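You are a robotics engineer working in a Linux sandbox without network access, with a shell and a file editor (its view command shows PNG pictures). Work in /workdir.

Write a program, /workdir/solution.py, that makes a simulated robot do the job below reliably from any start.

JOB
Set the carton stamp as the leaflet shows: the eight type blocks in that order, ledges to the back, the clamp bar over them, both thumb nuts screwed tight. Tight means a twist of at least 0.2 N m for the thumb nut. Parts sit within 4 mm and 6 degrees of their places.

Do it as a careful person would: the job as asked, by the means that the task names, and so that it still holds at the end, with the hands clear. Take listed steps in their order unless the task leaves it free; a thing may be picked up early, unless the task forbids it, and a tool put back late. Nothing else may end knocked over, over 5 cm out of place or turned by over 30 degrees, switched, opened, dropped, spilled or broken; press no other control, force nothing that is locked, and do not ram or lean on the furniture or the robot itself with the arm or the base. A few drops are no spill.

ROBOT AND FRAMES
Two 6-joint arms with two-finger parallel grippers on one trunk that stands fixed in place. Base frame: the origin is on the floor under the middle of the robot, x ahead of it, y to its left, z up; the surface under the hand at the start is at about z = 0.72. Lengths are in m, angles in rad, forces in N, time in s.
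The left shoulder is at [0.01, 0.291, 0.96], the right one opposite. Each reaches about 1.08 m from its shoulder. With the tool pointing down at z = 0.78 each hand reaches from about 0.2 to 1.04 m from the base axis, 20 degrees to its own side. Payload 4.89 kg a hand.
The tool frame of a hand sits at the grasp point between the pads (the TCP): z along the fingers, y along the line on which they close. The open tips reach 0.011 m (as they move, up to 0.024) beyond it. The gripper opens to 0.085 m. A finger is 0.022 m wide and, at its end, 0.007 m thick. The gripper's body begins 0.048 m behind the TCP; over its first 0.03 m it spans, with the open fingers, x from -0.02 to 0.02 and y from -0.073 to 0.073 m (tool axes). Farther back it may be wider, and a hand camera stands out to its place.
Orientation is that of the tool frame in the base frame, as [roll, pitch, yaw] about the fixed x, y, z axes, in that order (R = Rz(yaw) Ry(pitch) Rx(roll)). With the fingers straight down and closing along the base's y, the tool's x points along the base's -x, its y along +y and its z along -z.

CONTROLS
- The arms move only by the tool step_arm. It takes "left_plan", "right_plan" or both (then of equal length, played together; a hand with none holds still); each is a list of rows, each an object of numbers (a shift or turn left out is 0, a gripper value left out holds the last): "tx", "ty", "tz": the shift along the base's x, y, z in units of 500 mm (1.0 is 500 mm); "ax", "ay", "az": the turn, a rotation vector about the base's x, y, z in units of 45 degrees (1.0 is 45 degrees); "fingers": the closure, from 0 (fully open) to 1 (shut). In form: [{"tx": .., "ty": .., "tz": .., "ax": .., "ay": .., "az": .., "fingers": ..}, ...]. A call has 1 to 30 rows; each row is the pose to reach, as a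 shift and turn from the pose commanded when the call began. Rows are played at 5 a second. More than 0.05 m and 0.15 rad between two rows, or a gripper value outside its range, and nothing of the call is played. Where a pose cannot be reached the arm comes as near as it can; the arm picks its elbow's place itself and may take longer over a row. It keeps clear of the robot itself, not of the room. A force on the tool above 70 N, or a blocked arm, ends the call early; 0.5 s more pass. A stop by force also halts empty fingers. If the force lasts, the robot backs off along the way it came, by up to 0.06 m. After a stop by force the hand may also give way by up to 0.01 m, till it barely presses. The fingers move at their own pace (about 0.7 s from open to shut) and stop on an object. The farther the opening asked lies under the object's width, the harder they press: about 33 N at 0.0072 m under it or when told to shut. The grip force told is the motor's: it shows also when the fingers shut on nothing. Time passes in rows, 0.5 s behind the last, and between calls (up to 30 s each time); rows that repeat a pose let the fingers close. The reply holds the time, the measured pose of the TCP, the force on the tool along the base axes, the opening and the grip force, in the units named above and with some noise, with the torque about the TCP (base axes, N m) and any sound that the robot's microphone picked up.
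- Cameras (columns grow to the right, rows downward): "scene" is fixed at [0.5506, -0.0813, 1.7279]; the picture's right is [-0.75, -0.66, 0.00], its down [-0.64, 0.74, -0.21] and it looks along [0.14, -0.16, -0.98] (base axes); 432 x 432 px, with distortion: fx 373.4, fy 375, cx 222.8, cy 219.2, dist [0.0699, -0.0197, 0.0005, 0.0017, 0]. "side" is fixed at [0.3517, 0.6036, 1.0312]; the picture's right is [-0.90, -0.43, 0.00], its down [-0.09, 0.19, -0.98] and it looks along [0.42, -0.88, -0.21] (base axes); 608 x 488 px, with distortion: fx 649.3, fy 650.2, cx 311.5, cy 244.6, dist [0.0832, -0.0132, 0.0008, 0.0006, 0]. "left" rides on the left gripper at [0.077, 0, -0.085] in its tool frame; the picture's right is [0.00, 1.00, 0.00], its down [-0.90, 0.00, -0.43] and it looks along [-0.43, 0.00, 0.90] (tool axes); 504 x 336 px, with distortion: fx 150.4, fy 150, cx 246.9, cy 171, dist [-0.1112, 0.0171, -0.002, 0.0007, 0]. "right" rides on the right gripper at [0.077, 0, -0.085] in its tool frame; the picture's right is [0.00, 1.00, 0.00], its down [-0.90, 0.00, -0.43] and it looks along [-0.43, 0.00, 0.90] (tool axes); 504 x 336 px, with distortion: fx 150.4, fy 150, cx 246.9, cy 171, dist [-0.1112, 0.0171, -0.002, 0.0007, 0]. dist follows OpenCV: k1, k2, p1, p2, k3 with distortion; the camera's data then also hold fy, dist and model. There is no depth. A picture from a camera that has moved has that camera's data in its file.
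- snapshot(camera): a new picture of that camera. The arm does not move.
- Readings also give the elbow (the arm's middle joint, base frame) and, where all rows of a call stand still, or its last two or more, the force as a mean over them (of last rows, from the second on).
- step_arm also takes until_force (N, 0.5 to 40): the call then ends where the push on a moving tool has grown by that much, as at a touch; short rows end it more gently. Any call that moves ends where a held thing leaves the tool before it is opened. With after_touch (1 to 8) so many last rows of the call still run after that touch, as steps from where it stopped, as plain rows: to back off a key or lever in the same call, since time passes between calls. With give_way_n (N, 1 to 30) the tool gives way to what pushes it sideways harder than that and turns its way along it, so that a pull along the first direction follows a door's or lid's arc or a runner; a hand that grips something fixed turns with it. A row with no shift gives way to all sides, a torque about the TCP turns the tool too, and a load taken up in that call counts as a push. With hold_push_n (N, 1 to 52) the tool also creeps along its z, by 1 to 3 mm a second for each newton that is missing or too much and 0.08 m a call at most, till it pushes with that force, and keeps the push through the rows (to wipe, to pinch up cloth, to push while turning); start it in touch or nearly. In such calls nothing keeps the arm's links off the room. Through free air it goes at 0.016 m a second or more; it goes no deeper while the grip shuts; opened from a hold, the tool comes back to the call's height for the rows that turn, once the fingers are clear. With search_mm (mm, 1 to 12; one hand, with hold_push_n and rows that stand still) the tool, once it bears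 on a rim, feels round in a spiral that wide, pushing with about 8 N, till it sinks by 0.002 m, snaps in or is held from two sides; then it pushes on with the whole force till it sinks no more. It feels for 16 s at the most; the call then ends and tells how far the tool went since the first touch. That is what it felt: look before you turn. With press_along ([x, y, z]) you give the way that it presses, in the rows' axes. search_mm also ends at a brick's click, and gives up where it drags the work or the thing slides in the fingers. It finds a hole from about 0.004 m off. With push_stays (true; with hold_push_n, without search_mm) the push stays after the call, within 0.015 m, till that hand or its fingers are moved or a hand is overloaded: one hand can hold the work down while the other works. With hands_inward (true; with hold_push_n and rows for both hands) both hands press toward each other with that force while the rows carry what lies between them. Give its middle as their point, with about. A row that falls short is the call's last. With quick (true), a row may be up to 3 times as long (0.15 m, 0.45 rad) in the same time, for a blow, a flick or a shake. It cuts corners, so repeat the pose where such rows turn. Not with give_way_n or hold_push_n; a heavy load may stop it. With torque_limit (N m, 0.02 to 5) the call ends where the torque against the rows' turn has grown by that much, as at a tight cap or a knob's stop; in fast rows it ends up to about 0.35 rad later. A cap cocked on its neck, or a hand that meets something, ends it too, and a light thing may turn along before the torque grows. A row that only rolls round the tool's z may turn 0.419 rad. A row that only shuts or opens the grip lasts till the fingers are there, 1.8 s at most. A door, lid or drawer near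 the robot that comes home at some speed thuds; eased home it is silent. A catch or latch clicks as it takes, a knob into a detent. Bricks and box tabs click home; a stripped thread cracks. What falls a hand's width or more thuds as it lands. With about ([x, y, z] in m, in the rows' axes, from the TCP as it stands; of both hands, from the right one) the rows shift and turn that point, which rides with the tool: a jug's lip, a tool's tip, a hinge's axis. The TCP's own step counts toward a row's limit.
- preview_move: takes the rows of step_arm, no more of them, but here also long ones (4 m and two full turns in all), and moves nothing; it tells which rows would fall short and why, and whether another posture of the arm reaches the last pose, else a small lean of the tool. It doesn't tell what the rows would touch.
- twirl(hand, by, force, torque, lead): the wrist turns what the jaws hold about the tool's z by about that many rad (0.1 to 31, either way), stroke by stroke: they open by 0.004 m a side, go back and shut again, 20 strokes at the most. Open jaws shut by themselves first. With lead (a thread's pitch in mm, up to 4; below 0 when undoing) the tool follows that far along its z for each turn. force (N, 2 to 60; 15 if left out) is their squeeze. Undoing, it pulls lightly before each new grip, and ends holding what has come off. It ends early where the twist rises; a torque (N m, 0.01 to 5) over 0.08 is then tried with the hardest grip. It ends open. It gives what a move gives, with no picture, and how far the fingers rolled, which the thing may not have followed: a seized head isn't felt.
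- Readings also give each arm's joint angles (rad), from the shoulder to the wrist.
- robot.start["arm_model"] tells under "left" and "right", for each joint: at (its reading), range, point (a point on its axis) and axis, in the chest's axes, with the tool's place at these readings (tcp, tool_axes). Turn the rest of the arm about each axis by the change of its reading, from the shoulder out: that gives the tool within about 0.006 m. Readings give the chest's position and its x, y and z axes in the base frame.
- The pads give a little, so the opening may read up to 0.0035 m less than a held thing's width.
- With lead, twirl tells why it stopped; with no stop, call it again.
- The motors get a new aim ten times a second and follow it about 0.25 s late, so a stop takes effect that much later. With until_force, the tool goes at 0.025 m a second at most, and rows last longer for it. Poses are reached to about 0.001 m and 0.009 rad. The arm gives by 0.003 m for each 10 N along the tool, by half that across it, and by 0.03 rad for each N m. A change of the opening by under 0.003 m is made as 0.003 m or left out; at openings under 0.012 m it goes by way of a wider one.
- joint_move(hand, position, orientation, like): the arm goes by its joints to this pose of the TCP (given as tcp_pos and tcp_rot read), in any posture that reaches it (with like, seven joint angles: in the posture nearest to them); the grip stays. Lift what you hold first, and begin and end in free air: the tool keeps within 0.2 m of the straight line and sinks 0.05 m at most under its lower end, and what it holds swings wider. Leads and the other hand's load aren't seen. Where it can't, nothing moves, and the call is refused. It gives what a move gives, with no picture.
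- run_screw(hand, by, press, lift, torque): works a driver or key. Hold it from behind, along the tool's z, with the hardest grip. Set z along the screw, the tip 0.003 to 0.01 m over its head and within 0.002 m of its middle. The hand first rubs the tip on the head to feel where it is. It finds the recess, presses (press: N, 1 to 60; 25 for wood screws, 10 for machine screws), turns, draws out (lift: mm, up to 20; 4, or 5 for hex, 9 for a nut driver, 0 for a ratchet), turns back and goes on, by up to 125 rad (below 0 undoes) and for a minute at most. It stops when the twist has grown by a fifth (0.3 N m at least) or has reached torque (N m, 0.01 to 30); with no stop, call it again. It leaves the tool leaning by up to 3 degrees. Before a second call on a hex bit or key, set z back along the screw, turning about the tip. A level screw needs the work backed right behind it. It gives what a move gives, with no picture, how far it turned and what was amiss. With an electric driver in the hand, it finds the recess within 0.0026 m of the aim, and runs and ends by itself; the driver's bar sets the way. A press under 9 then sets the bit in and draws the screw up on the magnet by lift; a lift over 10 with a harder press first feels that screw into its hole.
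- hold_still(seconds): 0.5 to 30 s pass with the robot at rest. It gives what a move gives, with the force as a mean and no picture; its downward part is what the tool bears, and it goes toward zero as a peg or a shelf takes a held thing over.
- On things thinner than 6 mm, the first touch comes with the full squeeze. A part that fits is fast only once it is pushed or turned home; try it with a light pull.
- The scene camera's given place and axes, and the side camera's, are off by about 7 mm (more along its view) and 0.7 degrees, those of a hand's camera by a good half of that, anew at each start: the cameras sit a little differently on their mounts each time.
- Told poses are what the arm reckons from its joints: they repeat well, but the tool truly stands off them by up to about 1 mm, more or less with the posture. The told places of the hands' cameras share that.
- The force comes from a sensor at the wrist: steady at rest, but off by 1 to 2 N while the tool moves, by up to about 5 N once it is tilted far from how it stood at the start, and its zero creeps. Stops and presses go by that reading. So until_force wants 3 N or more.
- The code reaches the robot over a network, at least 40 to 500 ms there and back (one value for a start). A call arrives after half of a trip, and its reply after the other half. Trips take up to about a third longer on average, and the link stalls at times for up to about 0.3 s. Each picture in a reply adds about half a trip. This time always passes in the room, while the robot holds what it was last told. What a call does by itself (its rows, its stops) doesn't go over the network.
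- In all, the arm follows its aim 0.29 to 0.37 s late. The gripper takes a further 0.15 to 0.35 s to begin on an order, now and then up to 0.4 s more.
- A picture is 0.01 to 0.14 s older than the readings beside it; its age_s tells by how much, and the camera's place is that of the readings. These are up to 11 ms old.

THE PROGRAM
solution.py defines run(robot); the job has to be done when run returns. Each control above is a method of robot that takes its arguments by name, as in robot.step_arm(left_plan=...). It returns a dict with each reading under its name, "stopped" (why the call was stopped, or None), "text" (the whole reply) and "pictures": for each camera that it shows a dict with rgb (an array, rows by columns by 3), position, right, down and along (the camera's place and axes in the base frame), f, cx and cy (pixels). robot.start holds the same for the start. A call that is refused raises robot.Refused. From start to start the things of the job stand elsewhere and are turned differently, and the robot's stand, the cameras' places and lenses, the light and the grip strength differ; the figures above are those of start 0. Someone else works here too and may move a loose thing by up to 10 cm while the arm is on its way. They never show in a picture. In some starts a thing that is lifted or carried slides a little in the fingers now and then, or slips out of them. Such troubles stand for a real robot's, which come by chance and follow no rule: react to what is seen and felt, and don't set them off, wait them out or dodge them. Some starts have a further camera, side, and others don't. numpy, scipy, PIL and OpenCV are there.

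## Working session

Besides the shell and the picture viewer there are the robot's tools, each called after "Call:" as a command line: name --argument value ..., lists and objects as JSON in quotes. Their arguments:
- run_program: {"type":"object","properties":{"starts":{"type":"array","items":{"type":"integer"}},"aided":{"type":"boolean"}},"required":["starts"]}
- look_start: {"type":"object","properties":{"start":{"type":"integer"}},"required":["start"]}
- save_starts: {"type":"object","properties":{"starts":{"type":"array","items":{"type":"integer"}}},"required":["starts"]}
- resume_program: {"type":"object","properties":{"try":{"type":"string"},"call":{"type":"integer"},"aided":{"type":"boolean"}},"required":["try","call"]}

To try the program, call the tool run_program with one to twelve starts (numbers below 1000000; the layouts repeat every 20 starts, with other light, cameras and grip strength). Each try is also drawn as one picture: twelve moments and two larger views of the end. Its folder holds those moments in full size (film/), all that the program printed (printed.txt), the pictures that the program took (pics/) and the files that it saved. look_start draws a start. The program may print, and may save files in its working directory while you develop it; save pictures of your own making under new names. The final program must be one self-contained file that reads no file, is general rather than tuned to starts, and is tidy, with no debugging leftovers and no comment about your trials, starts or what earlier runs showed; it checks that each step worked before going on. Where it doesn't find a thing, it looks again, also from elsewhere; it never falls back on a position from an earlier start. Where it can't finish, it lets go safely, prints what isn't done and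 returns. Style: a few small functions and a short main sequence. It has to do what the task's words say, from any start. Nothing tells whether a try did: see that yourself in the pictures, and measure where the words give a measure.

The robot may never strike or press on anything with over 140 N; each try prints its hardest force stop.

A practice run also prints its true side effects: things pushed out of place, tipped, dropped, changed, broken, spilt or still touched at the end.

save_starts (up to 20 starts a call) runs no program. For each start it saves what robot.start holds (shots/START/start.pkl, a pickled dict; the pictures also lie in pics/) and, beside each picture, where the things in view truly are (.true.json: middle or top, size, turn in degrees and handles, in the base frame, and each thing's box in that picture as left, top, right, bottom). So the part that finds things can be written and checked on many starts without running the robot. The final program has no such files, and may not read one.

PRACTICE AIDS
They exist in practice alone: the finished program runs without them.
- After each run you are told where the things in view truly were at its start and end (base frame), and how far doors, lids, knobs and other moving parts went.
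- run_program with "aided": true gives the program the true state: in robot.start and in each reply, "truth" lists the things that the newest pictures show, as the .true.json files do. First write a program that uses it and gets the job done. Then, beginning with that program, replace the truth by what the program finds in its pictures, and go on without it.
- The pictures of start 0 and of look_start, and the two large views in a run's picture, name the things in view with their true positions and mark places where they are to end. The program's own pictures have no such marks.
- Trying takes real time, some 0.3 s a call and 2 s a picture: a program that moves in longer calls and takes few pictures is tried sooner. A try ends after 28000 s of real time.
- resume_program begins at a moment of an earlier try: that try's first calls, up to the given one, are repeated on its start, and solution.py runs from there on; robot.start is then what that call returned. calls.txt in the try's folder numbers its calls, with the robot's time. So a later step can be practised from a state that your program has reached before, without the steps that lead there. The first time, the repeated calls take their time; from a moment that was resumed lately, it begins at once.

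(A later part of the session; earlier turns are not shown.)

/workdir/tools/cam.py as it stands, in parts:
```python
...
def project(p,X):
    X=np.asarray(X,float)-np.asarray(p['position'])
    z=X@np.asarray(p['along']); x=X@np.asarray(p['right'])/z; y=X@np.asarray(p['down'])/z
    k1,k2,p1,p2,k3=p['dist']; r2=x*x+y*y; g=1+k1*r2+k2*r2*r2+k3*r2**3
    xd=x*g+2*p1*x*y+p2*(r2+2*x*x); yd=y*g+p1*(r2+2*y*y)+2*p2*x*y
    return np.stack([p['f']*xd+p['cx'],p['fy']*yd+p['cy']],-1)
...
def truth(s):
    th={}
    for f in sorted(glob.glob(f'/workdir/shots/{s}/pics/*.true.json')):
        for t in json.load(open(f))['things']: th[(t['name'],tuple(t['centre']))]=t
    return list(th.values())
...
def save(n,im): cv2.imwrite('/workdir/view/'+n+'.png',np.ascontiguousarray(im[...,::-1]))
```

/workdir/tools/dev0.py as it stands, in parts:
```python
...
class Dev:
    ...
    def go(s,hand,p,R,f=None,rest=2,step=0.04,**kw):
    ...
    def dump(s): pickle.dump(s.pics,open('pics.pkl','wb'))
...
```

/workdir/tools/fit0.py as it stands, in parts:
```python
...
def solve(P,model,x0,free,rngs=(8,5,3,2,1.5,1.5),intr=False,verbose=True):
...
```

View /workdir/view/a.png

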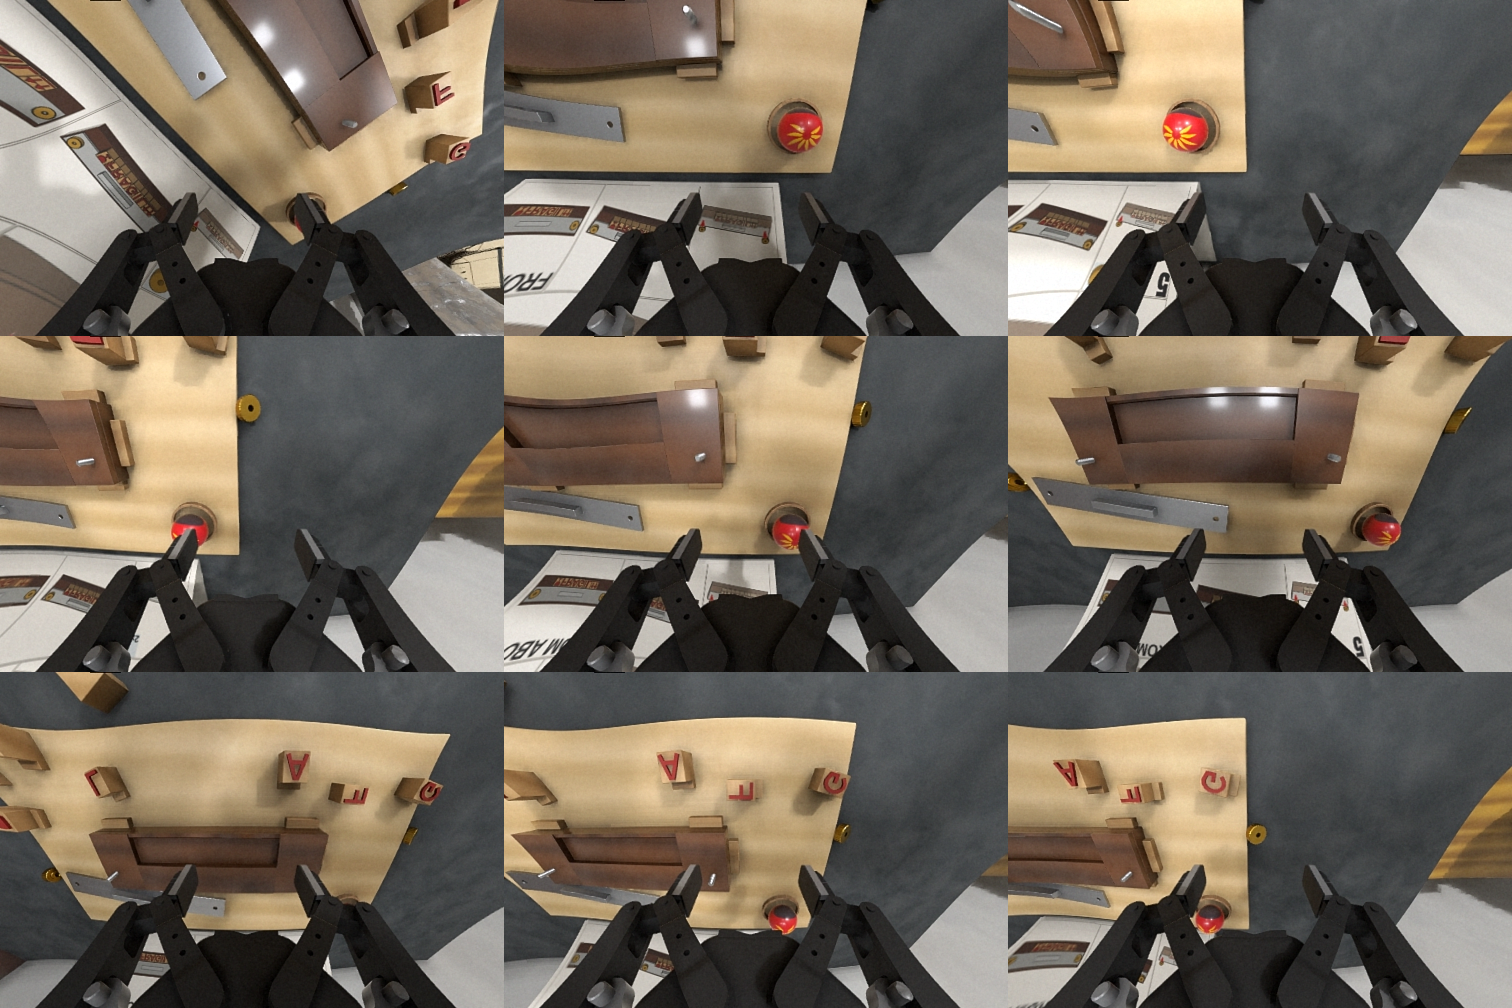

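```bash
cd /workdir && grep -n -i twirl runs/00[678]_start1/calls.txt | cut -c1-260 | head -14; grep -i -E "twirl|stroke|rolled" runs/006_start1/printed.txt | cut -c1-300 | head -8; python -c "
import sys; sys.path.insert(0,'tools')
from cam import *
lo=np.full(2,9.);hi=-lo
for s in range(19):
    T=truth(s); S=[t for t in T if t['name']=='stamp block']
    if not S: print(s,'no stamp'); continue
    S=np.array(S[0]['centre'])
    print(s,S[:2],[((np.array(t['centre'])-S)*1000).round().astype(int).tolist() for t in T if 'ball' in t['name']],end=' | ')
    for t in T:
        if 'type' in t['name'] or 'nut' in t['name']: d=np.array(t['centre'][:2])-S[:2]; lo=np.minimum(lo,d); hi=np.maximum(hi,d)
print(lo,hi, {t['name'] for t in T})
for r in ('005','006'):
    P=pickle.load(open(f'runs/{r}_start1/pics.pkl','rb')); print([(p['cam'][0],p['tag']) for p in P])
"
```

```text
runs/006_start1/calls.txt:193:193 368.1 s twirl
runs/006_start1/calls.txt:194:194 420.5 s twirl
runs/006_start1/calls.txt:195:195 472.1 s twirl
runs/006_start1/calls.txt:196:196 540.5 s twirl
runs/006_start1/calls.txt:197:197 601.0 s twirl
runs/006_start1/calls.txt:198:198 660.6 s twirl
runs/006_start1/calls.txt:199:199 718.5 s twirl
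runs/006_start1/calls.txt:214:214 789.7 s twirl
runs/006_start1/calls.txt:215:215 841.5 s twirl
runs/006_start1/calls.txt:216:216 894.3 s twirl
runs/006_start1/calls.txt:217:217 971.8 s twirl
runs/006_start1/calls.txt:218:218 1031.5 s twirl
runs/006_start1/calls.txt:219:219 1090.2 s twirl
runs/006_start1/calls.txt:220:220 1167.1 s twirl
twirl 368.1 [  11.6 -125.3  795.8] [0.0, -0.2, -0.5] [0.04, -0.04, -0.05] 0.0389 0.0 0.061
['fingers rolled: 12.497', 'strokes: 6']
twirl 420.5 [  12.1 -125.2  793.8] [-0.3, -0.7, -0.3] [0.1, -0.07, -0.05] 0.0389 0.0 0.003
['fingers rolled: 12.497', 'strokes: 6']
twirl 472.1 [  11.5 -125.7  791.9] [0.1, -0.2, -0.3] [0.03, 0.02, -0.05] 0.0389 0.0 -0.07
['fingers rolled: 12.497', 'strokes: 6']
twirl 540.5 [  11.8 -124.6  792.4] [0.5, -1.2, -0.4] [0.15, 0.04, -0.04] 0.0385 0.0 1.492
['fingers rolled: 10.996', 'strokes: 8']
0 [ 0.775 -0.118] [] | 1 [ 0.775 -0.068] [[105, 220, 0]] | 2 no stamp
3 [ 0.775 -0.018] [[105, 220, 0]] | 4 [ 0.775 -0.068] [[105, 220, 0]] | 5 [ 0.875 -0.068] [[105, 220, 0]] | 6 [ 0.774 -0.02 ] [[106, 220, 0]] | 7 [ 0.824 -0.02 ] [[106, 220, 0]] | 8 [ 0.775 -0.068] [[105, 220, 0]] | 9 [ 0.774 -0.018] [[105, 220, 0]] | 10 [ 0.725 -0.118] [[105, 220, 0]] | 11 [ 0.725 -0.118] [[105, 220, 0]] | 12 no stamp
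13 [ 0.775 -0.068] [] | 14 [ 0.824 -0.02 ] [] | 15 [ 0.775 -0.068] [[105, 220, 0]] | 16 [ 0.825 -0.118] [[105, 220, 0]] | 17 [ 0.875 -0.068] [[105, 220, 0]] | 18 [ 0.824 -0.02 ] [] | [-0.198 -0.315] [0.09  0.313] {'thumb nut', 'letter l type block', 'letter i type block', 'arrows type block', 'letter f type block', 'clamp bar', 'stamp block', 'letter a type block', 'wine glass type block', 'type work board', 'letter g type block', 'letter r type block'}
[('l', 'pre'), ('l', 'lift'), ('l', 'hover'), ('l', 'push'), ('l', 'push'), ('l', 'push'), ('l', 'after'), ('l', 'pre'), ('l', 'lift'), ('l', 'hover'), ('l', 'after'), ('r', 'pre'), ('r', 'lift'), ('r', 'hover'), ('r', 'after'), ('l', 'pre'), ('l', 'lift'), ('l', 'hover'), ('l', 'after'), ('r', 'pre'), ('r', 'lift'), ('r', 'hover'), ('r', 'push'), ('r', 'push'), ('r', 'push'), ('r', 'after'), ('r', 'pre'), ('r', 'lift'), ('r', 'hover'), ('r', 'after'), ('l', 'pre'), ('l', 'lift'), ('l', 'hover'), ('l', 'after'), ('l', 'pre'), ('l', 'lift'), ('l', 'hover'), ('l', 'after')]
[('r', ''), ('r', ''), ('r', ''), ('r', ''), ('r', ''), ('s', ''), ('r', ''), ('r', ''), ('r', ''), ('s', ''), ('l', ''), ('l', ''), ('l', ''), ('s', '')]
```

```bash
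mkdir -p /workdir/src && cd /workdir && cat > src/a_geometry.py <<'EOF'
"""Set the carton stamp: eight type blocks, the clamp bar over their ledges, two thumb nuts.

Lengths are in mm and angles in rad. A pose is a 4x4 matrix in the stamp's frame: origin in the
middle of its top, x to the right, y to the back, z up. A box is the matrix that maps the cube
[-1, 1]^3 onto it. Each arm finds that frame with its own camera.
"""
from itertools import product

import cv2
import numpy as np
from numpy.linalg import inv, norm
from scipy.spatial.transform import Rotation

RANDOM = np.random.default_rng(0)
WOOD, RED, BRASS, STEEL, BOARD, TABLE, OTHER = range(7)


class Failure(Exception):
    """The job cannot be finished."""


class Retry(Exception):
    """A step did not work: look again and have another go."""


# ---------------------------------------------------------------- geometry

def frame(shift=(0, 0, 0), turn=(0, 0, 0)):
    """Pose, or poses, from a shift and a rotation vector."""
    shift, turn = np.broadcast_arrays(np.array(shift, float), np.array(turn, float))
    pose = np.tile(np.eye(4), shift.shape[:-1] + (1, 1))
    pose[..., :3, :3], pose[..., :3, 3] = Rotation.from_rotvec(turn.copy()).as_matrix(), shift
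    return pose


def turn_of(pose):
    return Rotation.from_matrix(pose[..., :3, :3]).as_rotvec()


def apply(pose, points):
    return points @ np.swapaxes(pose[..., :3, :3], -1, -2) + pose[..., None, :3, 3]


def unit(vectors):
    return vectors / (norm(vectors, axis=-1, keepdims=True) + 1e-12)


def box(x, y, z):
    low, high = np.array([x, y, z], float).T
    return frame((low + high) / 2) @ np.diag([*abs(high - low) / 2, 1])


def clearance(points, boxes):
    """Distance of each point from the nearest box, below zero inside one."""
    least = np.full(points.shape[:-1], np.inf)
    for solid in boxes:
        x, y, z = np.moveaxis((abs(apply(inv(solid), points)) - 1) * norm(solid[:3, :3], axis=0), -1, 0)
        least = np.minimum(least, np.maximum(np.maximum(x, y), z))
    return least


def cast(eye, rays, boxes):
    """For each ray, at what multiple of it it has passed through a box, and through which."""
    rays = np.ascontiguousarray(rays.T, np.float32)
    reach, which = np.full(rays.shape[1], 1e4, np.float32), np.full(rays.shape[1], -1)
    for index, back in enumerate(inv(boxes)):
        start = np.float32(apply(back, eye)).T
        pace = 1 / (np.float32(back[:3, :3]) @ rays + 1e-20)
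        middle, half = -start * pace, abs(pace)
        leave = (middle + half).min(0)
        hit = ((middle - half).max(0) < leave) & (leave > 0) & (leave < reach)
        reach[hit], which[hit] = leave[hit], index
    return reach, which


def oblong(x, y):
    return [(x[0], y[0]), (x[1], y[0]), (x[1], y[1]), (x[0], y[1])]


def circle(radius, x=0, y=0, corners=12):
    angles = np.linspace(0, 2 * np.pi, corners, endpoint=False)
    return np.c_[x + radius * np.cos(angles), y + radius * np.sin(angles)]


def mirrored(half):
    return half + [(-x, y) for x, y in half[::-1]]


def within(outlines, points):
    """Which points lie inside an odd number of the outlines."""
    return np.array([sum(cv2.pointPolygonTest(np.float32(line), (x, y), False) > 0 for line in outlines) % 2
                     for x, y in points[:, :2]], bool)


def nodes(low, high, step):
    """Sample places over a span, closer together at its ends, each with its share of the span."""
    place, share = np.polynomial.legendre.leggauss(int(np.ceil((high - low) / step)))
    return list(zip(low + (place + 1) * (high - low) / 2, share * (high - low) / 2))


class Shape:
    """A body of upright prisms (outlines, bottom, top, material), sampled on its faces and edges.

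    Outlines run anticlockwise, those of holes clockwise."""

    def __init__(self, prisms, step=4):
        faces, edges, self.boxes = [], [], []
        for outlines, bottom, top, material in prisms:
            low, high = np.vstack(outlines).min(0), np.vstack(outlines).max(0)
            self.boxes.append(box(*zip(low, high), (bottom, top)))
            for z, up, spacing in (top, 1, step / 2), (bottom, -1, step):
                flat = np.array([(x, y, z, 0, 0, up * dx * dy, material) for x, dx in nodes(low[0], high[0], spacing)
                                 for y, dy in nodes(low[1], high[1], spacing)])
                faces += list(flat[within(outlines, flat)])
            for line in map(np.array, outlines):
                for before, a, b in zip(np.roll(line, 1, 0), line, np.roll(line, -1, 0)):
                    along, length = np.r_[unit(b - a), 0], norm(b - a)
                    out, last = np.cross(along, (0, 0, 1)), np.cross([*unit(a - before), 0], (0, 0, 1))
                    faces += [(*(a + s * along[:2]), z, *out * ds * dz, material)
                              for s, ds in nodes(0, length, step) for z, dz in nodes(bottom, top, step)]
                    edges += [((*(a + s * along[:2]), z), along, out, (0, 0, up)) for z, up in ((top, 1), (bottom, -1))
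                              for s in np.linspace(0, length, int(1.5 * length / step) + 3)[1:-1]]
                    edges += [((*a, z), (0, 0, 1), out, last) for z in np.arange(bottom + 2, top - 1, step / 1.5)]
        faces = np.array(faces)
        for outlines, bottom, top, _ in prisms:
            above = faces[:, :3] + 0.3 * unit(faces[:, 3:6])
            faces = faces[~(within(outlines, above) & (above[:, 2] > bottom) & (above[:, 2] < top))]
        self.points = np.float32(np.c_[faces[:, :3], np.ones(len(faces))].T)
        self.planes = np.float32(np.c_[faces[:, 3:6], -(faces[:, :3] * faces[:, 3:6]).sum(1)].T)
        self.materials, self.material = np.float32(faces[:, 6]), prisms[0][3]
        self.edges = np.array(edges, float).transpose(1, 0, 2)


# ---------------------------------------------------------------- the things of the job

# The type as the leaflet shows it from left to right: each block's width and its raised sign.
ARROW = [(1.3, -6.5), (1.3, 3.2), (5.8, 3.2), (0, 11.5), (-5.8, 3.2), (-1.3, 3.2), (-1.3, -6.5)]
TYPE = {
    "arrows": (28, [oblong((-12, 12), (-11.5, -9))] + [[(x + dx, y) for x, y in ARROW] for dx in (-6.3, 6.3)]),
    "L": (18, [[(-7, -11.5), (7, -11.5), (7, 11.5), (3.5, 11.5), (3.5, -8), (-7, -8)]]),
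    "I": (13, [oblong((-1.75, 1.75), (-11.5, 11.5))]),
    "G": (22, [[(-5.8, 4.8), (-2.6, 7.1), (0, 7.8), (3.7, 5.8), (5.4, 0), (3.7, -5.8), (0, -7.8), (-5.7, -5.8),
                (-5.7, -2.7), (-0.6, -2.7), (-0.6, 0.8), (-9.1, 0.8), (-9.1, -8.2), (0, -11.4), (3.6, -10.5),
                (7.2, -7.2), (9, 0), (7.2, 7), (3.6, 10.4), (0, 11.4), (-3.6, 10.6), (-8, 7.4)]]),
    "A": (24, [mirrored([(4.7, -5.7), (6.8, -11.6), (10, -10.4), (2.6, 11.5)]), [(0, 8), (3.4, -2.2), (-3.4, -2.2)]]),
    "R": (21, [[(-1.8, 11.3), (-7, 8.4), (-8.5, 4.5), (-7, 0.8), (-2.8, -2), (-8.6, -9.6), (-6, -11.6), (1.2, -2.5),
                (5, -2.5), (5, -11.5), (8.5, -11.5), (8.5, 11.5)],
               [(5, 1), (-0.8, 1.1), (-4, 2.7), (-4.8, 4.5), (-4, 6.4), (-0.8, 7.9), (5, 8)]]),
    "F": (20, [[(4.5, -11.5), (8, -11.5), (8, 11.5), (-8, 11.5), (-8, 8), (4.5, 8), (4.5, 2), (-5.3, 2),
                (-5.3, -1.3), (4.5, -1.3)]]),
    "wine glass": (26, [mirrored([(6, -11.5), (6, -9), (1.3, -9), (1.3, -1.2), (4.5, 0.3), (7.3, 3), (8.5, 6.8),
                                  (7.8, 11.5)])]),
}
POCKET_END, STUD_X, STUD_Y = 87.2, 124, 14.2


def type_block(width, sign):
    across = (-width / 2, width / 2)
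    return Shape([([oblong(across, (-14, 14))], -13.5, 13.5, WOOD), ([oblong(across, (14, 22))], -13.5, -5.5, WOOD),
                  (sign, 13.5, 16, RED)])


# A part's origin is the middle of what the fingers take: a block's body, the bar's fin, the nut.
SHAPES = {name: type_block(*block) for name, block in TYPE.items()}
SHAPES["bar"] = Shape([([oblong((-139, 139), (-21, 21))] + [circle(3.5, x)[::-1] for x in (-STUD_X, STUD_X)],
                        -11, -6, STEEL), ([oblong((-45, 45), (-6, 6))], -6, 6, STEEL)], step=10)
SHAPES["nut"] = Shape([([circle(12, corners=24), circle(3)[::-1]], -6, 6, BRASS)])
STAMP = Shape([([oblong((-142, 142), (-42, 42)), oblong((-POCKET_END, POCKET_END), (-36.7, 0.4))[::-1]],
                -27, 0, OTHER)], step=10)
WORK_BOARD = Shape([([oblong((-280, 280), (-155, 165))], -39, -27, BOARD)], step=20)

FIXTURES = [
    (box((-700, 700), (-450, 450), (-139, -39)), TABLE),
    (box((-280, 280), (-155, 165), (-39, -27)), BOARD),
    (box((-142, 142), (-42, 42), (-27, -7)), OTHER),  # the stamp, and the long rims of its pocket
    (box((-142, 142), (-42, -36.7), (-7, 0)), OTHER),
    (box((-142, 142), (0.4, 42), (-7, 0)), OTHER),
    (box((-255, -185), (70, 140), (-27, -14)), WOOD),  # the dish and its ball
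    (box((-245, -195), (80, 130), (-14, 19)), RED),
    (frame((0, 182, -39), (-0.58, 0, 0)) @ box((-260, 260), (0, 60), (0, 330)), STEEL),  # the leaflet
]
for end in (-1, 1):
    FIXTURES += [
        (box((end * POCKET_END, end * 142), (-42, 42), (-7, 0)), OTHER),
        (box((end * STUD_X - 3, end * STUD_X + 3), (STUD_Y - 3, STUD_Y + 3), (0, 17)), OTHER),
        (box((end * 142, end * 155), (-25, 25), (-27, -17)), WOOD),  # the cleats
        (box((end * 95, end * 137), (42, 55), (-27, -17)), WOOD),
        (box((end * 95, end * 137), (-55, -42), (-27, -17)), WOOD),
    ]
SOLIDS = [solid for solid, _ in FIXTURES]


def tip_reach(opening):
    """How far the finger tips stand beyond the TCP."""
    return np.sqrt(57.15 ** 2 - (opening / 2 - 5.4) ** 2) - 32.8


def finger_boxes(opening):
    """The fingers and their linkage in the tool's frame."""
    tip, half = tip_reach(opening), opening / 2
    span = max(half + 31, 62)
    return [box((-20, 20), (-span, span), (-90, tip - 58)),
            box((-18, 18), (-half - 31, half + 31), (tip - 58, tip - 42))] + [
        box((-wide, wide), (side * half, side * (half + thick)), (tip - start, tip - stop))
        for side in (-1, 1) for wide, thick, start, stop in ((11, 7.5, 20, 0), (11, 14, 42, 20))]
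EOF
cat > src/b_vision.py <<'EOF'


# ---------------------------------------------------------------- seeing

class View:
    """A hand camera's picture, freed of distortion, with the places of camera and tool."""

    def __init__(self, arm, picture, tool, opening):
        image = np.float32(picture["rgb"])
        lens = np.array([[picture["f"], 0, picture["cx"]], [0, picture.get("fy", picture["f"]), picture["cy"]],
                         [0, 0, 1]])
        self.lens = lens + [[0, 0, 40], [0, 0, 25], [0, 0, 0]]
        u, v = cv2.initUndistortRectifyMap(lens, np.array(picture.get("dist", np.zeros(5)), float), None, self.lens,
                                           (image.shape[1] + 80, image.shape[0]), cv2.CV_32FC1)
        self.image = cv2.remap(image, u, v, cv2.INTER_CUBIC, borderMode=cv2.BORDER_REPLICATE).clip(0, 255)
        self.valid = (u > 1) & (v > 1) & (u < image.shape[1] - 2) & (v < image.shape[0] - 2)
        axes = np.column_stack([picture["right"], picture["down"], picture["along"]])
        self.told = frame(1000 * np.array(picture["position"]), turn_of(axes))
        self.arm, self.fingers = arm, tool @ finger_boxes(opening)

    @property
    def pose(self):
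        return self.arm.base @ self.told @ self.arm.mount

    def expect(self, scene):
        """Per pixel, how deep the camera sees into a scene of (box, material), and what it meets."""
        v, u = np.indices(self.valid.shape)[:, ::2, ::2] + 0.5
        rays = np.stack([u, v, np.ones_like(u)], -1).reshape(-1, 3) @ (self.pose[:3, :3] @ inv(self.lens)).T
        boxes, materials = zip(*scene, *[(finger, OTHER) for finger in self.arm.base @ self.fingers])
        depth, which = cast(self.pose[:3, 3], rays, boxes)
        return [cv2.resize(np.float32(layer).reshape(u.shape), self.valid.shape[::-1], interpolation=cv2.INTER_NEAREST)
                for layer in (depth, np.array(materials)[which])]

    def light(self):
        return (cv2.GaussianBlur(self.image, (0, 0), 0.8) + 2) ** 2.2

    def weigh(self, scene):
        """Note per pixel how much its colour speaks for each material, unless the scene explains it."""
        hue, tint = hue_and_tint(self.light() / self.arm.white)
        hue /= self.arm.board_hue

        def over(value, limit, width):
            return np.clip((value - limit) / width + 0.5, 0, 1)

        red = over(-hue, -0.3, 0.3) * over(tint, 0.5, 0.2)
        wood = over(hue, 0.58, 0.12) * over(-hue, -0.91, 0.08) * over(tint, 0.4, 0.2)
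        brass = over(hue, 0.92, 0.1) * over(tint, 0.86, 0.08)
        steel = over(-tint, -0.3, 0.2)
        layers = np.array([2 * wood + 0.7 * red - 1, 3 * red + 0.3 * wood - 1, 2 * brass - 1, 2 * steel - 1])
        depth, behind = self.expect(scene)
        for layer, alike in zip(layers, ((WOOD, RED), (RED,), (BRASS, RED), (STEEL, TABLE))):
            layer[np.isin(behind, alike) & (layer > 0)] *= 0.15
        self.evidence, self.depth = np.float32(np.vstack(layers)), depth * self.valid


def hue_and_tint(light):
    red, green, blue = np.moveaxis(light, -1, 0)
    return (green - blue) / np.maximum(red - blue, 1e-3), 1 - blue / red


def project(view, to_camera, points):
    """Columns, rows and depths of points (4 by n) under one or many poses in the camera's frame."""
    u, v, depth = np.moveaxis(np.float32(view.lens @ to_camera[..., :3, :]).reshape(-1, 3, 4) @ points, 1, 0)
    depth = np.maximum(depth, 1)
    return u / depth, v / depth, depth


def sample(view, to_camera, points, materials):
    """What the view says for each point being of its material, and whether it sees that place."""
    u, v, depth = project(view, to_camera, points)
    seen = depth < cv2.remap(view.depth, u, v, cv2.INTER_NEAREST)
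    return cv2.remap(view.evidence, u, v + materials * len(view.depth), cv2.INTER_LINEAR) * seen, seen


def match(shape, poses, views):
    """For each pose: the area of the shape that the views bear out, and the area that they see."""
    agreed = area = 0
    for view in views:
        to_camera = inv(view.pose) @ poses
        eye = np.c_[-np.einsum("ni,nij->nj", to_camera[:, :3, 3], to_camera[:, :3, :3]), np.ones(len(poses))]
        weight = np.maximum(np.float32(unit(eye)) @ shape.planes, 0)
        evidence, seen = sample(view, to_camera, shape.points, shape.materials)
        agreed, area = agreed + np.einsum("ns,ns->n", weight, evidence), area + (weight * seen).sum(1)
    return agreed, area


def climb(score, poses, spread, rounds, keep=1):
    """Improve poses by ever smaller random steps, dropping the worse half each round; best first."""
    for spread in np.outer(0.8 ** np.arange(rounds), spread):
        steps = RANDOM.normal(size=(len(poses), max(6, 160 // len(poses)), 6)) * spread
        steps *= RANDOM.random(steps.shape) < 0.6
        steps[:, 0] = 0
        trials = np.repeat(poses, steps.shape[1], 0) @ frame(*np.hsplit(steps.reshape(-1, 6), 2))
        scores = score(trials).reshape(len(poses), -1)
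        order = np.argsort(-scores.max(1))[:max(keep, len(poses) // 2)]
        poses = trials[order * steps.shape[1] + scores.argmax(1)[order]]
    return poses


def find_edges(view, shape, to_camera, blockers, span):
    """Seek the shape's edges within span pixels: their points, where they are seen, and the way across."""
    points, along, first, second = shape.edges
    sight = unit(inv(to_camera)[:3, 3] - points)
    a, b = (first * sight).sum(1), (second * sight).sum(1)
    if shape in (STAMP, WORK_BOARD):
        visible = (a < 0) & (second[:, 2] > 0)
    else:
        visible = (a * b < 0) | ((np.minimum(a, b) > 0.15) & ((first * second).sum(1) < 0.5))
    visible &= cast(np.zeros(3), apply(to_camera, points), [*blockers, *(to_camera @ shape.boxes)])[0] > 0.99
    points, along = np.c_[points, np.ones(len(points))].T, np.c_[along, np.zeros(len(points))].T
    place, ahead = (np.vstack(project(view, to_camera, p)[:2]).T for p in (points, points + along))
    along = unit(ahead - place)
    across, offsets = along[:, ::-1] * (1, -1), np.arange(-span - 1, span + 1.01, 0.25)
    line = place[:, None] + across[:, None] * offsets[:, None]
    visible &= cv2.remap(np.uint8(view.valid), np.float32(line), None, cv2.INTER_NEAREST).all(1)
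    profile = sum(cv2.remap(view.image, np.float32(line + k * along[:, None]), None, cv2.INTER_CUBIC)
                  for k in (-1, 0, 1)) / 3
    slope, offsets = norm(profile[:, 6:] - profile[:, :-6], axis=2), offsets[4:-4]
    left, middle, right = slope[:, :-2], slope[:, 1:-1], slope[:, 2:]
    peaks = middle * (middle > np.maximum(np.maximum(left, right), 6)) * np.exp(-0.5 * (offsets / span) ** 2)
    fine = offsets + 0.125 * (left - right) / np.minimum(left - 2 * middle + right, -1e-6)
    found = place + across * np.take_along_axis(fine, peaks.argmax(1)[:, None], 1)
    good = visible & peaks.any(1)
    return points[:, good], found[good], across[good], visible.sum()


def fit_edges(sightings, doubt, spans):
    """Find the corrections, each about as large as its doubt, that lay model edges on those seen.

    sightings(corrections) lists (view, shape, shape's pose for the camera, boxes in the way).
    Returns the corrections and the share of the edges that then fit."""
    doubt, x = np.array(doubt, float), np.zeros(len(doubt))
    for span in spans:
        edges = [find_edges(*sighting, span) for sighting in sightings(x * doubt)]

        def misses(x):
            return np.concatenate([((np.vstack(project(view, pose, points)[:2]).T - found) * across).sum(1)
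                                   for (view, _, pose, _), (points, found, across, _) in zip(sightings(x * doubt), edges)])

        miss = misses(x)
        slope = np.column_stack([(misses(x + step) - miss) / 0.02 for step in 0.02 * np.eye(len(x))])
        for _ in range(8):
            weighted = slope.T / (max(0.3, span / 6) ** 2 + miss ** 2) / 4
            step = -np.linalg.solve(weighted @ slope + np.eye(len(x)), weighted @ miss + x)
            x, miss = x + step, miss + slope @ step
    return x * doubt, (abs(miss) < 0.7).sum() / max(sum(edge[3] for edge in edges), 1)


def find_board(view):
    """The rough pose of the stamp in the base frame: a dark bar on a light board on a grey table."""
    red, _, blue = np.moveaxis(cv2.GaussianBlur(view.image, (0, 0), 1.5), -1, 0)
    warmth = np.uint8((red - blue / 2).clip(0, 255))
    view.evidence = np.float32(np.tanh((warmth - cv2.threshold(warmth, 0, 1, cv2.THRESH_OTSU)[0]) / 15))
    view.depth = view.expect([])[0] * view.valid
    x, y = np.mgrid[-320:321:16, -195:206:16].reshape(2, -1)
    on_stamp, on_board = (abs(x) < 142) & (abs(y) < 42), (abs(x) < 280) & (abs(y - 5) < 160)
    points = np.float32([x, y, np.where(on_stamp, 0, -27), np.ones(len(x))])
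    signs = np.where(on_stamp, -3, np.where(on_board, 1, -1))
    guesses = RANDOM.uniform((500, -350, 759, 0, 0, -2.8), (1000, 350, 759, 0, 0, -0.4), (600, 6))
    return climb(lambda poses: sample(view, inv(view.told) @ poses, points, 0)[0] @ signs,
                 frame(guesses[:, :3], guesses[:, 3:]), (30, 30, 0, 0, 0, 0.12), 16)[0]


def calibrate(arm, views):
    """Fit the stamp's place and the camera's mount to the views, and learn the camera's colours."""
    def sightings(x):
        cameras = [inv(view.told @ arm.mount @ frame(x[:3], x[3:6])) for view in views]
        stamp, board = inv(arm.base) @ frame(x[6:9], x[9:12]), frame((*x[12:14], 0), (0, 0, x[14]))
        return [(view, shape, camera @ pose, camera @ [*view.fingers, stamp @ STAMP.boxes[0]])
                for view, camera in zip(views, cameras) for shape, pose in ((STAMP, stamp), (WORK_BOARD, stamp @ board))]

    x, fitting = fit_edges(sightings, [4] * 3 + [0.008] * 3 + [10, 10, 10, 0.002, 0.002, 0.03, 0.5, 0.5, 0.003],
                           (14, 10, 7, 5, 3, 2, 1.5))
    arm.mount, arm.base = arm.mount @ frame(x[:3], x[3:6]), inv(frame(x[6:9], x[9:12])) @ arm.base
    light = np.array([view.light() for view in views])
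    behind = np.array([view.expect(FIXTURES)[1] for view in views])
    arm.white = np.float32(np.median(light[behind == TABLE], 0) * (1.12, 1, 0.9))
    arm.board_hue = np.median(hue_and_tint(light[behind == BOARD] / arm.white)[0])
    return fitting


def spots(views, material):
    """Places where the views agree on seeing the material, the likeliest first."""
    grid = np.mgrid[-480:481:5, -340:186:5, -33:22:6].astype(np.float32)
    points = np.vstack([grid.reshape(3, -1), np.ones((1, grid[0].size), np.float32)])
    points = points.reshape(4, grid.shape[1], -1).transpose(1, 0, 2)
    votes = [sample(view, inv(view.pose), points, material) for view in views]
    belief = (sum(vote for vote, _ in votes) - 1) / (sum(seen for _, seen in votes) + 1)
    grid = np.moveaxis(grid, 0, -1)
    belief = np.where(clearance(grid, SOLIDS) > 2, belief.reshape(grid.shape[:3]), -1)
    belief, found = cv2.blur(belief, (3, 3)), []
    belief, grid = (belief[..., 1:] + belief[..., :-1]) / 2, (grid[:, :, 1:] + grid[:, :, :-1]) / 2
    while belief.max() > -0.3 and len(found) < 14:
        peak = grid.reshape(-1, 3)[belief.argmax()]
        near = norm((grid - peak)[..., :2], axis=-1) < 28
        found.append((np.average(grid[near], 0, (belief[near] - belief.max() + 0.5).clip(0)), belief.max()))
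        belief[near] = -1
    return found
EOF
cat > tools/off.py <<'EOF'
import sys,time,pickle; sys.path.insert(0,'/workdir/tools')
from cam import grid, save
for _f in ('a_geometry','b_vision'): exec(compile(open(f'/workdir/src/{_f}.py').read(),f'/workdir/src/{_f}.py','exec'))
cv2.setNumThreads(1); np.set_printoptions(precision=2,suppress=True,linewidth=170)
S9=[0,2,3,5,7,9,10,11,14,15,17,18]
class FA:
    def __init__(s): s.base=np.eye(4); s.mount=np.eye(4)
def mkview(arm,p):
    r=p['read']; h=p['cam']
    v=View(arm,p,frame(1000*np.array(r[h+'_tcp_pos']),Rotation.from_euler('xyz',r[h+'_tcp_rot']).as_rotvec()),1000*r[h+'_gripper_width']); v.tag=p['tag']; v.truth=p.get('truth'); v.hand=h; return v
def draw(v,shape,pose,im=None,k=3,c=None,r=40):
    tc=inv(v.pose)@pose
    if c is None: c=np.vstack(project(v,tc,np.array([[0,0,0,1.]]).T)[:2])[:,0]
    A=np.array([[k,0,-(c[0]-r)*k],[0,k,-(c[1]-r)*k]],float)
    im=cv2.warpAffine(v.image if im is None else im,A,(2*r*k,2*r*k),flags=cv2.INTER_CUBIC).clip(0,255).astype(np.uint8)
    if shape is not None:
        pts,found,_,_=find_edges(v,shape,tc,inv(v.told@v.arm.mount)@v.fingers,1.5)
        for q in np.vstack(project(v,tc,pts)[:2]).T: cv2.circle(im,tuple(((q-c+r)*k).round().astype(int).tolist()),1,(0,255,255),-1)
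    return im
EOF
cat > tools/t1.py <<'EOF'
exec(open('/workdir/tools/off.py').read())
out={}
for s in S9:
    P=pickle.load(open(f'runs/009_start{s}/pics.pkl','rb'))
    S=np.array([t for p in P for t in p['truth'] if t['name']=='stamp block'][0]['centre'])*1000
    t=time.time(); T=find_board(mkview(FA(),P[0])); print(s,'coarse',T[:2,3]-S[:2],round(turn_of(T)[2]+np.pi/2,3),round(time.time()-t,1))
    for h in('left','right'):
        a=FA(); a.base=inv(T); V=[mkview(a,p) for p in P if p['cam']==h and p['tag']=='stamp']
        t=time.time(); f=calibrate(a,V); B=inv(a.base)
        print('  ',h,round(f,2),B[:3,3]-[*S[:2],759],turn_of(frame(turn=(0,0,np.pi/2))@B)*1e3,a.mount[:3,3],round(a.board_hue,2),round(time.time()-t,1)); out[s,h]=a.__dict__
pickle.dump(out,open('tools/arms9.pkl','wb'))
EOF
export OMP_NUM_THREADS=1 OPENBLAS_NUM_THREADS=1; time python tools/t1.py
```

```text
0 coarse [-0.29 -0.29] 0.011 0.9
   left 0.86 [-0.35 -0.45 -0.64] [-1.01  1.98  0.26] [-1.54 -1.75 -5.46] 0.56 1.0
   right 0.83 [-0.59 -1.71 -0.52] [ 0.4  -0.16  3.25] [-1.57 -2.36  2.18] 0.56 1.0
2 coarse [ 6.56 -3.  ] -0.006 0.7
   left 0.84 [-0.8   0.41  0.28] [ 0.99 -0.66 -1.47] [-1.27 -4.85  1.12] 0.56 1.2
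   right 0.78 [-0.28  0.25 -0.15] [ 0.2  -0.4  -0.59] [-1.96  4.15 -4.73] 0.56 1.3
3 coarse [-4.33 -1.67] 0.004 1.0
   left 0.82 [ 1.16  0.33 -0.03] [0.52 0.79 0.2 ] [1.02 2.5  3.09] 0.54 1.3
   right 0.81 [ 0.64 -0.25 -0.4 ] [-0.44  2.44 -1.2 ] [-2.8   1.79 -5.7 ] 0.55 1.0
5 coarse [-5.78  2.04] 0.0 1.0
   left 0.81 [ 0.09  1.59 -0.15] [-0.07  0.06 -0.92] [-0.42  3.91 -3.77] 0.56 1.5
   right 0.78 [-0.12  1.   -1.45] [-1.33  0.4   0.35] [ 3.93 -1.78 -0.09] 0.57 1.5
7 coarse [-0.11 -8.02] -0.01 1.0
   left 0.78 [ 2.51  0.36 -0.95] [ 0.71 -0.74  0.29] [3.46 2.72 3.24] 0.55 1.3
   right 0.82 [ 1.33 -1.25 -0.3 ] [ 0.3   0.73 -1.35] [-1.09 -1.32  2.85] 0.54 1.3
9 coarse [-4.09 -2.41] -0.001 1.8
   left 0.79 [ 1.47 -0.2  -1.13] [ 0.72 -1.14 -1.13] [ 1.59  3.03 -0.24] 0.55 1.1
   right 0.87 [ 2.   -2.17  0.2 ] [ 1.25 -0.87 -2.56] [3.98 4.61 2.24] 0.55 1.4
10 coarse [ 2.22 -6.97] 0.018 2.4
   left 0.84 [-1.11 -0.56 -0.65] [-0.92 -0.06 -1.34] [ 0.09 -1.23 -1.92] 0.56 1.7
   right 0.86 [-0.63 -0.68 -0.33] [1.   1.28 0.59] [ 0.43  2.08 -2.71] 0.56 1.3
11 coarse [0.   0.12] 0.001 1.8
   left 0.78 [1.01 0.48 0.02] [-1.95  1.16 -0.07] [-0.04  2.82 -9.57] 0.56 1.3
   right 0.78 [ 0.52  0.37 -0.01] [-1.51  1.45  1.61] [ 0.36  0.06 -1.3 ] 0.55 1.3
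14 coarse [9.67 2.44] -0.014 2.1
   left 0.82 [ 0.83  1.59 -2.57] [ 0.75  0.03 -3.11] [ 0.09 -3.91  0.77] 0.56 1.2
   right 0.83 [1.28 1.1  0.92] [ 0.7   1.84 -0.59] [-0.96 -1.97  1.88] 0.56 1.2
15 coarse [ 9.1  -3.05] 0.019 2.3
   left 0.78 [1.43 0.23 0.45] [-0.05 -0.54 -1.32] [ 0.93 -2.98 -3.75] 0.56 1.7
   right 0.74 [ 0.86 -1.6  -2.33] [-1.06 -0.64  0.34] [ 4.75 -0.    9.64] 0.54 1.6
17 coarse [0.62 1.55] 0.005 1.5
   left 0.82 [-2.74 -0.4  -1.02] [-1.89 -0.15 -1.55] [ 1.05 -2.67 -3.42] 0.55 1.5
   right 0.79 [-1.35 -0.28  0.22] [ 0.11 -0.48 -1.49] [-0.92  1.75  2.04] 0.56 1.4
18 coarse [-0.47  0.08] -0.006 1.5
   left 0.78 [ 1.19 -0.39 -2.06] [-0.25 -0.58 -3.34] [-0.09 -2.05  1.31] 0.54 1.2
   right 0.78 [ 0.63 -0.97 -0.92] [-2.6   1.08 -4.66] [-1.68  1.06  0.32] 0.54 1.3
real	0m58.154s
user	0m39.481s
sys	0m17.875s
```

```bash
cd /workdir && cat >> tools/off.py <<'EOF'
def kind_of(n):
    if 'nut' in n: return 'nut'
    if 'bar' in n: return 'bar'
    if 'type block' in n: return n.split()[1].upper() if 'letter' in n else n[:-11]
def load9(s):
    P=pickle.load(open(f'/workdir/runs/009_start{s}/pics.pkl','rb')); A=pickle.load(open('/workdir/tools/arms9.pkl','rb'))
    arms={h:FA() for h in('left','right')}
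    for h in arms: arms[h].__dict__.update(A[s,h])
    V=[mkview(arms[p['cam']],p) for p in P]
    S=np.array([t for p in P for t in p['truth'] if t['name']=='stamp block'][0]['centre'])*1000
    TR={}
    for p in P[3:]:
        for t in p['truth']:
            k=kind_of(t['name'])
            if k:
                c=np.array(t['centre'])*1000; c=np.array([S[1]-c[1],c[0]-S[0],c[2]-759])
                if k=='nut': k=next((q for q in TR if q[:3]=='nut' and norm(TR[q][0]-c)<15),'nut%d'%len(TR))
                TR[k]=(c,t['yaw'],t['tilt'])
    return V,TR
EOF
cat > tools/t2.py <<'EOF'
exec(open('/workdir/tools/off.py').read())
for s in S9[int(sys.argv[1])::2]:
    V,TR=load9(s); V=[v for v in V if v.tag=='survey']
    t=time.time()
    for v in V: v.weigh(FIXTURES)
    print('start',s,len(V),round(time.time()-t,1))
    for m in(WOOD,BRASS,STEEL):
        t=time.time(); F=spots(V,m); o=[]; ks={k for k in TR if SHAPES[k[:3] if k[:3]=='nut' else k].material==m}; got=set()
        for c,b in F:
            k=min(ks,key=lambda k:norm(TR[k][0]-c)); d=norm(TR[k][0]-c)
            if d<(140 if m==STEEL else 20): got.add(k); o.append('%s:%.0f/%.1f'%(k[:3],d,b))
            else: o.append('(%d,%d,%d)%.1f'%(*c,b))
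        if m==STEEL: o=o[:1]+[q for q in o if q[0]=='('][:3]
        print('  ',' '.join(o),'MISSING %s'%(ks-got) if ks-got else '','t%.1f'%(time.time()-t))
EOF
export OMP_NUM_THREADS=1 OPENBLAS_NUM_THREADS=1; python tools/t2.py 0 > /tmp/o0 2>&1 & python tools/t2.py 1 > /tmp/o1 2>&1; wait; cat /tmp/o0 /tmp/o1
```

```text
start 0 24 2.4
   R:6/0.7 L:3/0.7 F:3/0.7 win:5/0.7 A:5/0.7 arr:7/0.6 G:5/0.6 I:5/0.5 win:19/0.4 (294,-71,-24)0.4 F:20/0.4 (266,85,-16)0.3 (65,-52,0)0.1 (108,-52,-3)0.1  t1.8
   nut:7/0.2 nut:11/-0.2  t0.9
   bar:52/0.9  t0.7
start 3 24 1.7
   win:3/0.8 L:3/0.7 F:6/0.7 A:4/0.7 arr:6/0.7 I:3/0.7 R:5/0.6 win:19/0.5 (292,-24,-22)0.4 arr:15/0.4 G:4/0.4 (276,-105,-15)0.2 (-140,-52,7)0.1 (-153,-22,-2)0.1  t0.7
   nut:7/0.2 nut:4/0.0  t0.7
   bar:55/0.8  t0.8
start 7 24 1.3
   win:5/0.8 arr:5/0.7 L:3/0.7 A:4/0.7 F:4/0.7 I:2/0.7 G:4/0.6 R:5/0.6 A:18/0.4 G:20/0.3 (27,-53,0)0.1 (72,-173,-3)0.1 (-8,-55,2)0.0 (106,-51,-2)0.0  t0.6
   nut:6/0.3 nut:6/0.1  t0.6
   bar:88/0.8  t0.7
start 10 24 1.4
   win:4/0.8 L:1/0.8 arr:4/0.7 F:6/0.7 I:3/0.7 R:7/0.6 G:6/0.6 A:2/0.5 (-224,-18,-14)0.2 F:18/0.2 (283,-116,-4)0.1 (123,-183,13)0.0 (220,68,0)0.0 (-285,24,-25)0.0  t0.7
   nut:6/-0.2 MISSING {'nut10'} t0.7
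   bar:13/0.9  t0.7
start 14 24 1.6
   L:8/0.8 I:4/0.7 win:3/0.7 R:5/0.7 F:6/0.7 arr:4/0.7 G:5/0.7 A:5/0.7 arr:17/0.5 R:17/0.4 (3,-78,-6)0.3 (310,-109,-27)0.1 (-254,-206,-28)0.1 (89,-52,0)0.0  t0.7
   nut:8/-0.1 nut:8/-0.1  t0.7
   bar:103/0.9  t0.7
start 17 22 1.2
   L:8/0.8 F:4/0.8 R:5/0.8 G:5/0.7 A:2/0.7 win:4/0.7 I:3/0.7 arr:3/0.6 win:17/0.2 A:20/0.2 F:19/0.1 (-320,-80,-28)0.1 L:17/0.1 (315,-85,-26)0.1  t0.7
   nut:5/0.5 nut:3/0.2  t0.6
   bar:19/0.8  t0.7
start 2 23 2.0
   win:6/0.8 G:4/0.7 L:4/0.7 F:4/0.7 A:3/0.7 I:3/0.6 R:6/0.5 (237,-3,-13)0.5 (31,-116,-13)0.4 (260,2,-16)0.2 (-289,22,-23)0.1 (150,5,-7)0.1 (-290,-97,-24)0.1 (113,-49,-5)0.1 MISSING {'arrows'} t2.0
   nut:6/0.3 MISSING {'nut9'} t0.7
   bar:105/0.8  t0.8
start 5 22 1.7
   L:3/0.8 I:3/0.7 R:4/0.6 arr:5/0.6 win:3/0.6 A:3/0.6 F:4/0.6 (292,-5,-24)0.6 G:4/0.6 (199,6,-8)0.2 (-102,-50,-4)0.1 (48,-142,-10)0.1 L:20/0.1 (-151,-124,5)0.0  t0.7
   nut:8/-0.2 nut:11/-0.3 MISSING {'nut11'} t0.8
   bar:96/0.8  t0.7
start 9 24 1.4
   A:7/0.8 I:3/0.8 win:3/0.7 L:3/0.7 F:5/0.7 R:5/0.7 G:7/0.7 arr:5/0.6 A:18/0.5 (17,-69,0)0.3 (42,-92,6)0.2 arr:17/0.1 (-23,-97,5)0.1 (57,-51,0)0.1  t0.7
   nut:8/0.1 nut:8/-0.1  t0.6
   bar:12/0.9  t0.7
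start 11 24 1.3
   F:4/0.7 L:3/0.7 arr:11/0.7 win:4/0.7 A:4/0.7 G:8/0.6 I:3/0.6 R:4/0.6 (273,-48,-16)0.1 (288,45,-22)0.1 (-110,-117,-1)0.1 G:17/0.1 (103,-50,-3)0.1 (149,10,-7)0.0  t0.7
   nut:4/-0.2 MISSING {'nut10'} t0.7
   bar:73/0.9  t0.7
start 15 24 1.2
   R:7/0.8 I:4/0.7 win:3/0.7 A:2/0.7 F:5/0.7 arr:5/0.6 L:8/0.6 G:9/0.5 (-52,-55,-6)0.4 win:18/0.4 R:16/0.4 (300,70,-26)0.0 (-20,-53,0)0.0 (-149,-55,-11)0.0  t0.6
   nut:4/0.1 nut:5/-0.1  t0.6
   bar:43/0.9  t0.7
start 18 24 1.5
   F:4/0.7 L:2/0.7 win:4/0.7 arr:6/0.7 I:4/0.7 A:4/0.6 R:4/0.6 G:9/0.6 (293,51,-25)0.4 (84,-101,-5)0.4 (22,-66,4)0.2 (102,-51,-1)0.0 G:17/0.0 (90,-126,12)0.0  t0.7
   nut:6/0.2 nut:7/-0.1  t0.7
   bar:80/0.8 (-4,165,-3)0.3  t0.6
```

```bash
cd /workdir && cat > tools/t3.py <<'EOF'
exec(open('/workdir/tools/off.py').read())
ims=[]
for s in [0,2,5,10,11,14,15,18]:
    V,TR=load9(s); V=[v for v in V if v.tag=='survey']
    for k in [k for k in TR if k[:3]=='nut'][-2:]:
        c=TR[k][0]; T=frame(c)
        W=sorted(V,key=lambda v:norm(v.pose[:2,3]-c[:2]))
        for v in (W[0],W[3]):
            v.weigh(FIXTURES); H=len(v.depth); E=v.evidence
            hue,tint=hue_and_tint(v.light()/v.arm.white); hue/=v.arm.board_hue
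            cm=lambda a:cv2.applyColorMap(np.uint8(a.clip(0,1)*255),cv2.COLORMAP_JET)[...,::-1].astype(np.float32)
            ims+=[draw(v,None,T,im,k=2,r=28) for im in (None,cm((hue-.6)/.7),cm((tint-.5)/.5))]
save('a',grid(ims,12))
EOF
export OMP_NUM_THREADS=1 OPENBLAS_NUM_THREADS=1; rm view/a.png; python tools/t3.py
```

```text
(no output)
```

View /workdir/view/a.png

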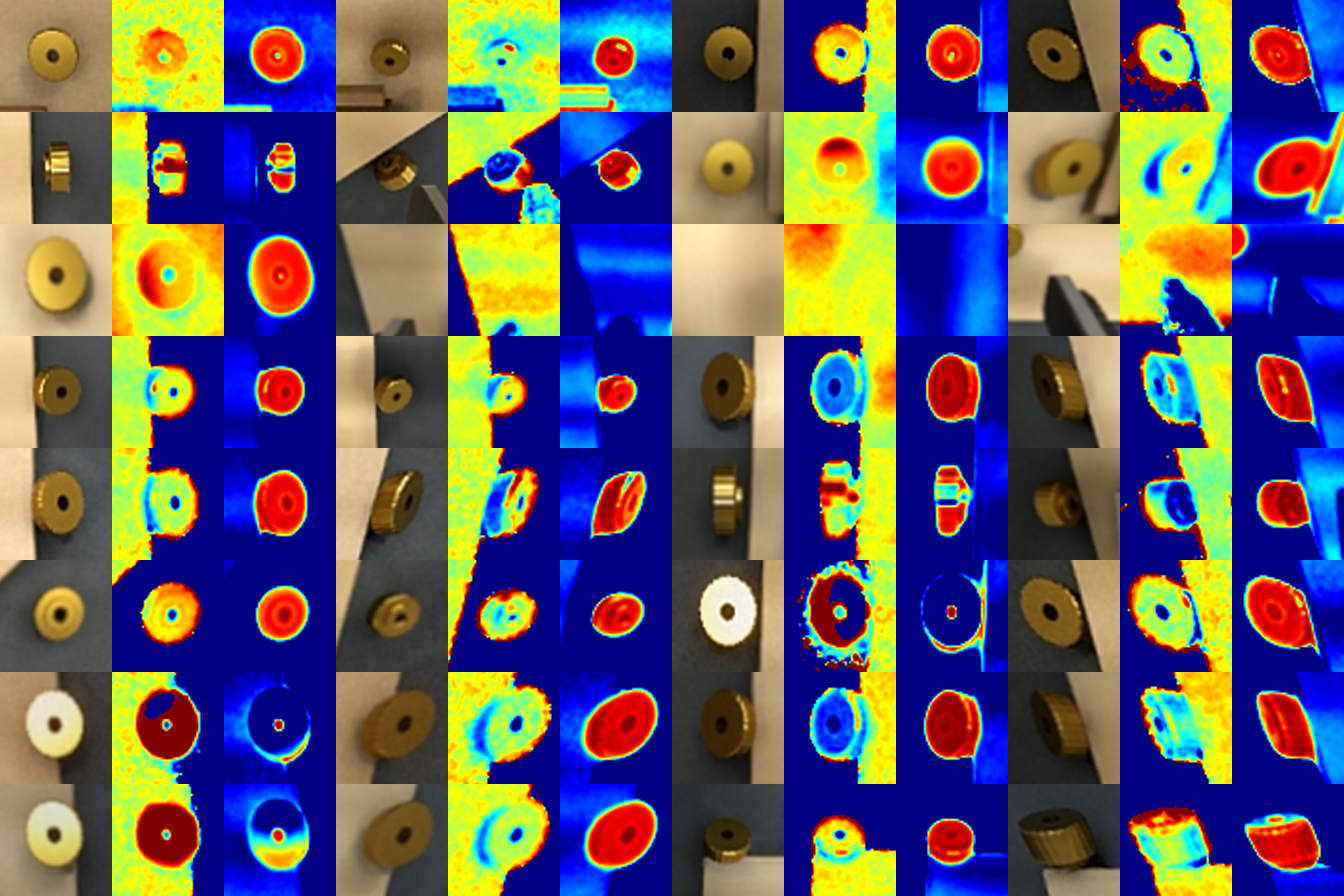

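```bash
cd /workdir && cat > tools/t3.py <<'EOF'
exec(open('/workdir/tools/off.py').read())
ims=[]
for s in [2,11,14]:
    V,TR=load9(s)
    for k in [k for k in TR if k[:3]=='nut' and TR[k][2]>80]:
        c=TR[k][0]; print(s,TR[k])
        W=sorted(V,key=lambda v:norm(v.pose[:3,3]-c))
        for v in W[:5]:
            x,y=np.meshgrid(np.arange(-20,20,1/7),-np.arange(-20,20,1/7)); pts=np.stack([x+c[0],y+c[1],0*x+c[2],0*x+1],1).astype(np.float32)
            u,w,_=project(v,inv(v.pose),pts); im=cv2.remap(v.image,u,w,cv2.INTER_CUBIC).clip(0,255); im=np.uint8(255*(im/255)**.7)
            im[::35,::5]=(0,255,255); im[::5,::35]=(0,255,255); ims.append(im)
save('a',grid(ims,5))
EOF
export OMP_NUM_THREADS=1 OPENBLAS_NUM_THREADS=1; rm view/a.png; python tools/t3.py
```

```text
2 (array([-293.,   23.,  -26.]), -177.0, 90)
11 (array([290.,  47., -26.]), 0.0, 90)
14 (array([-313.,   56.,  -33.]), -41.0, 180)
```

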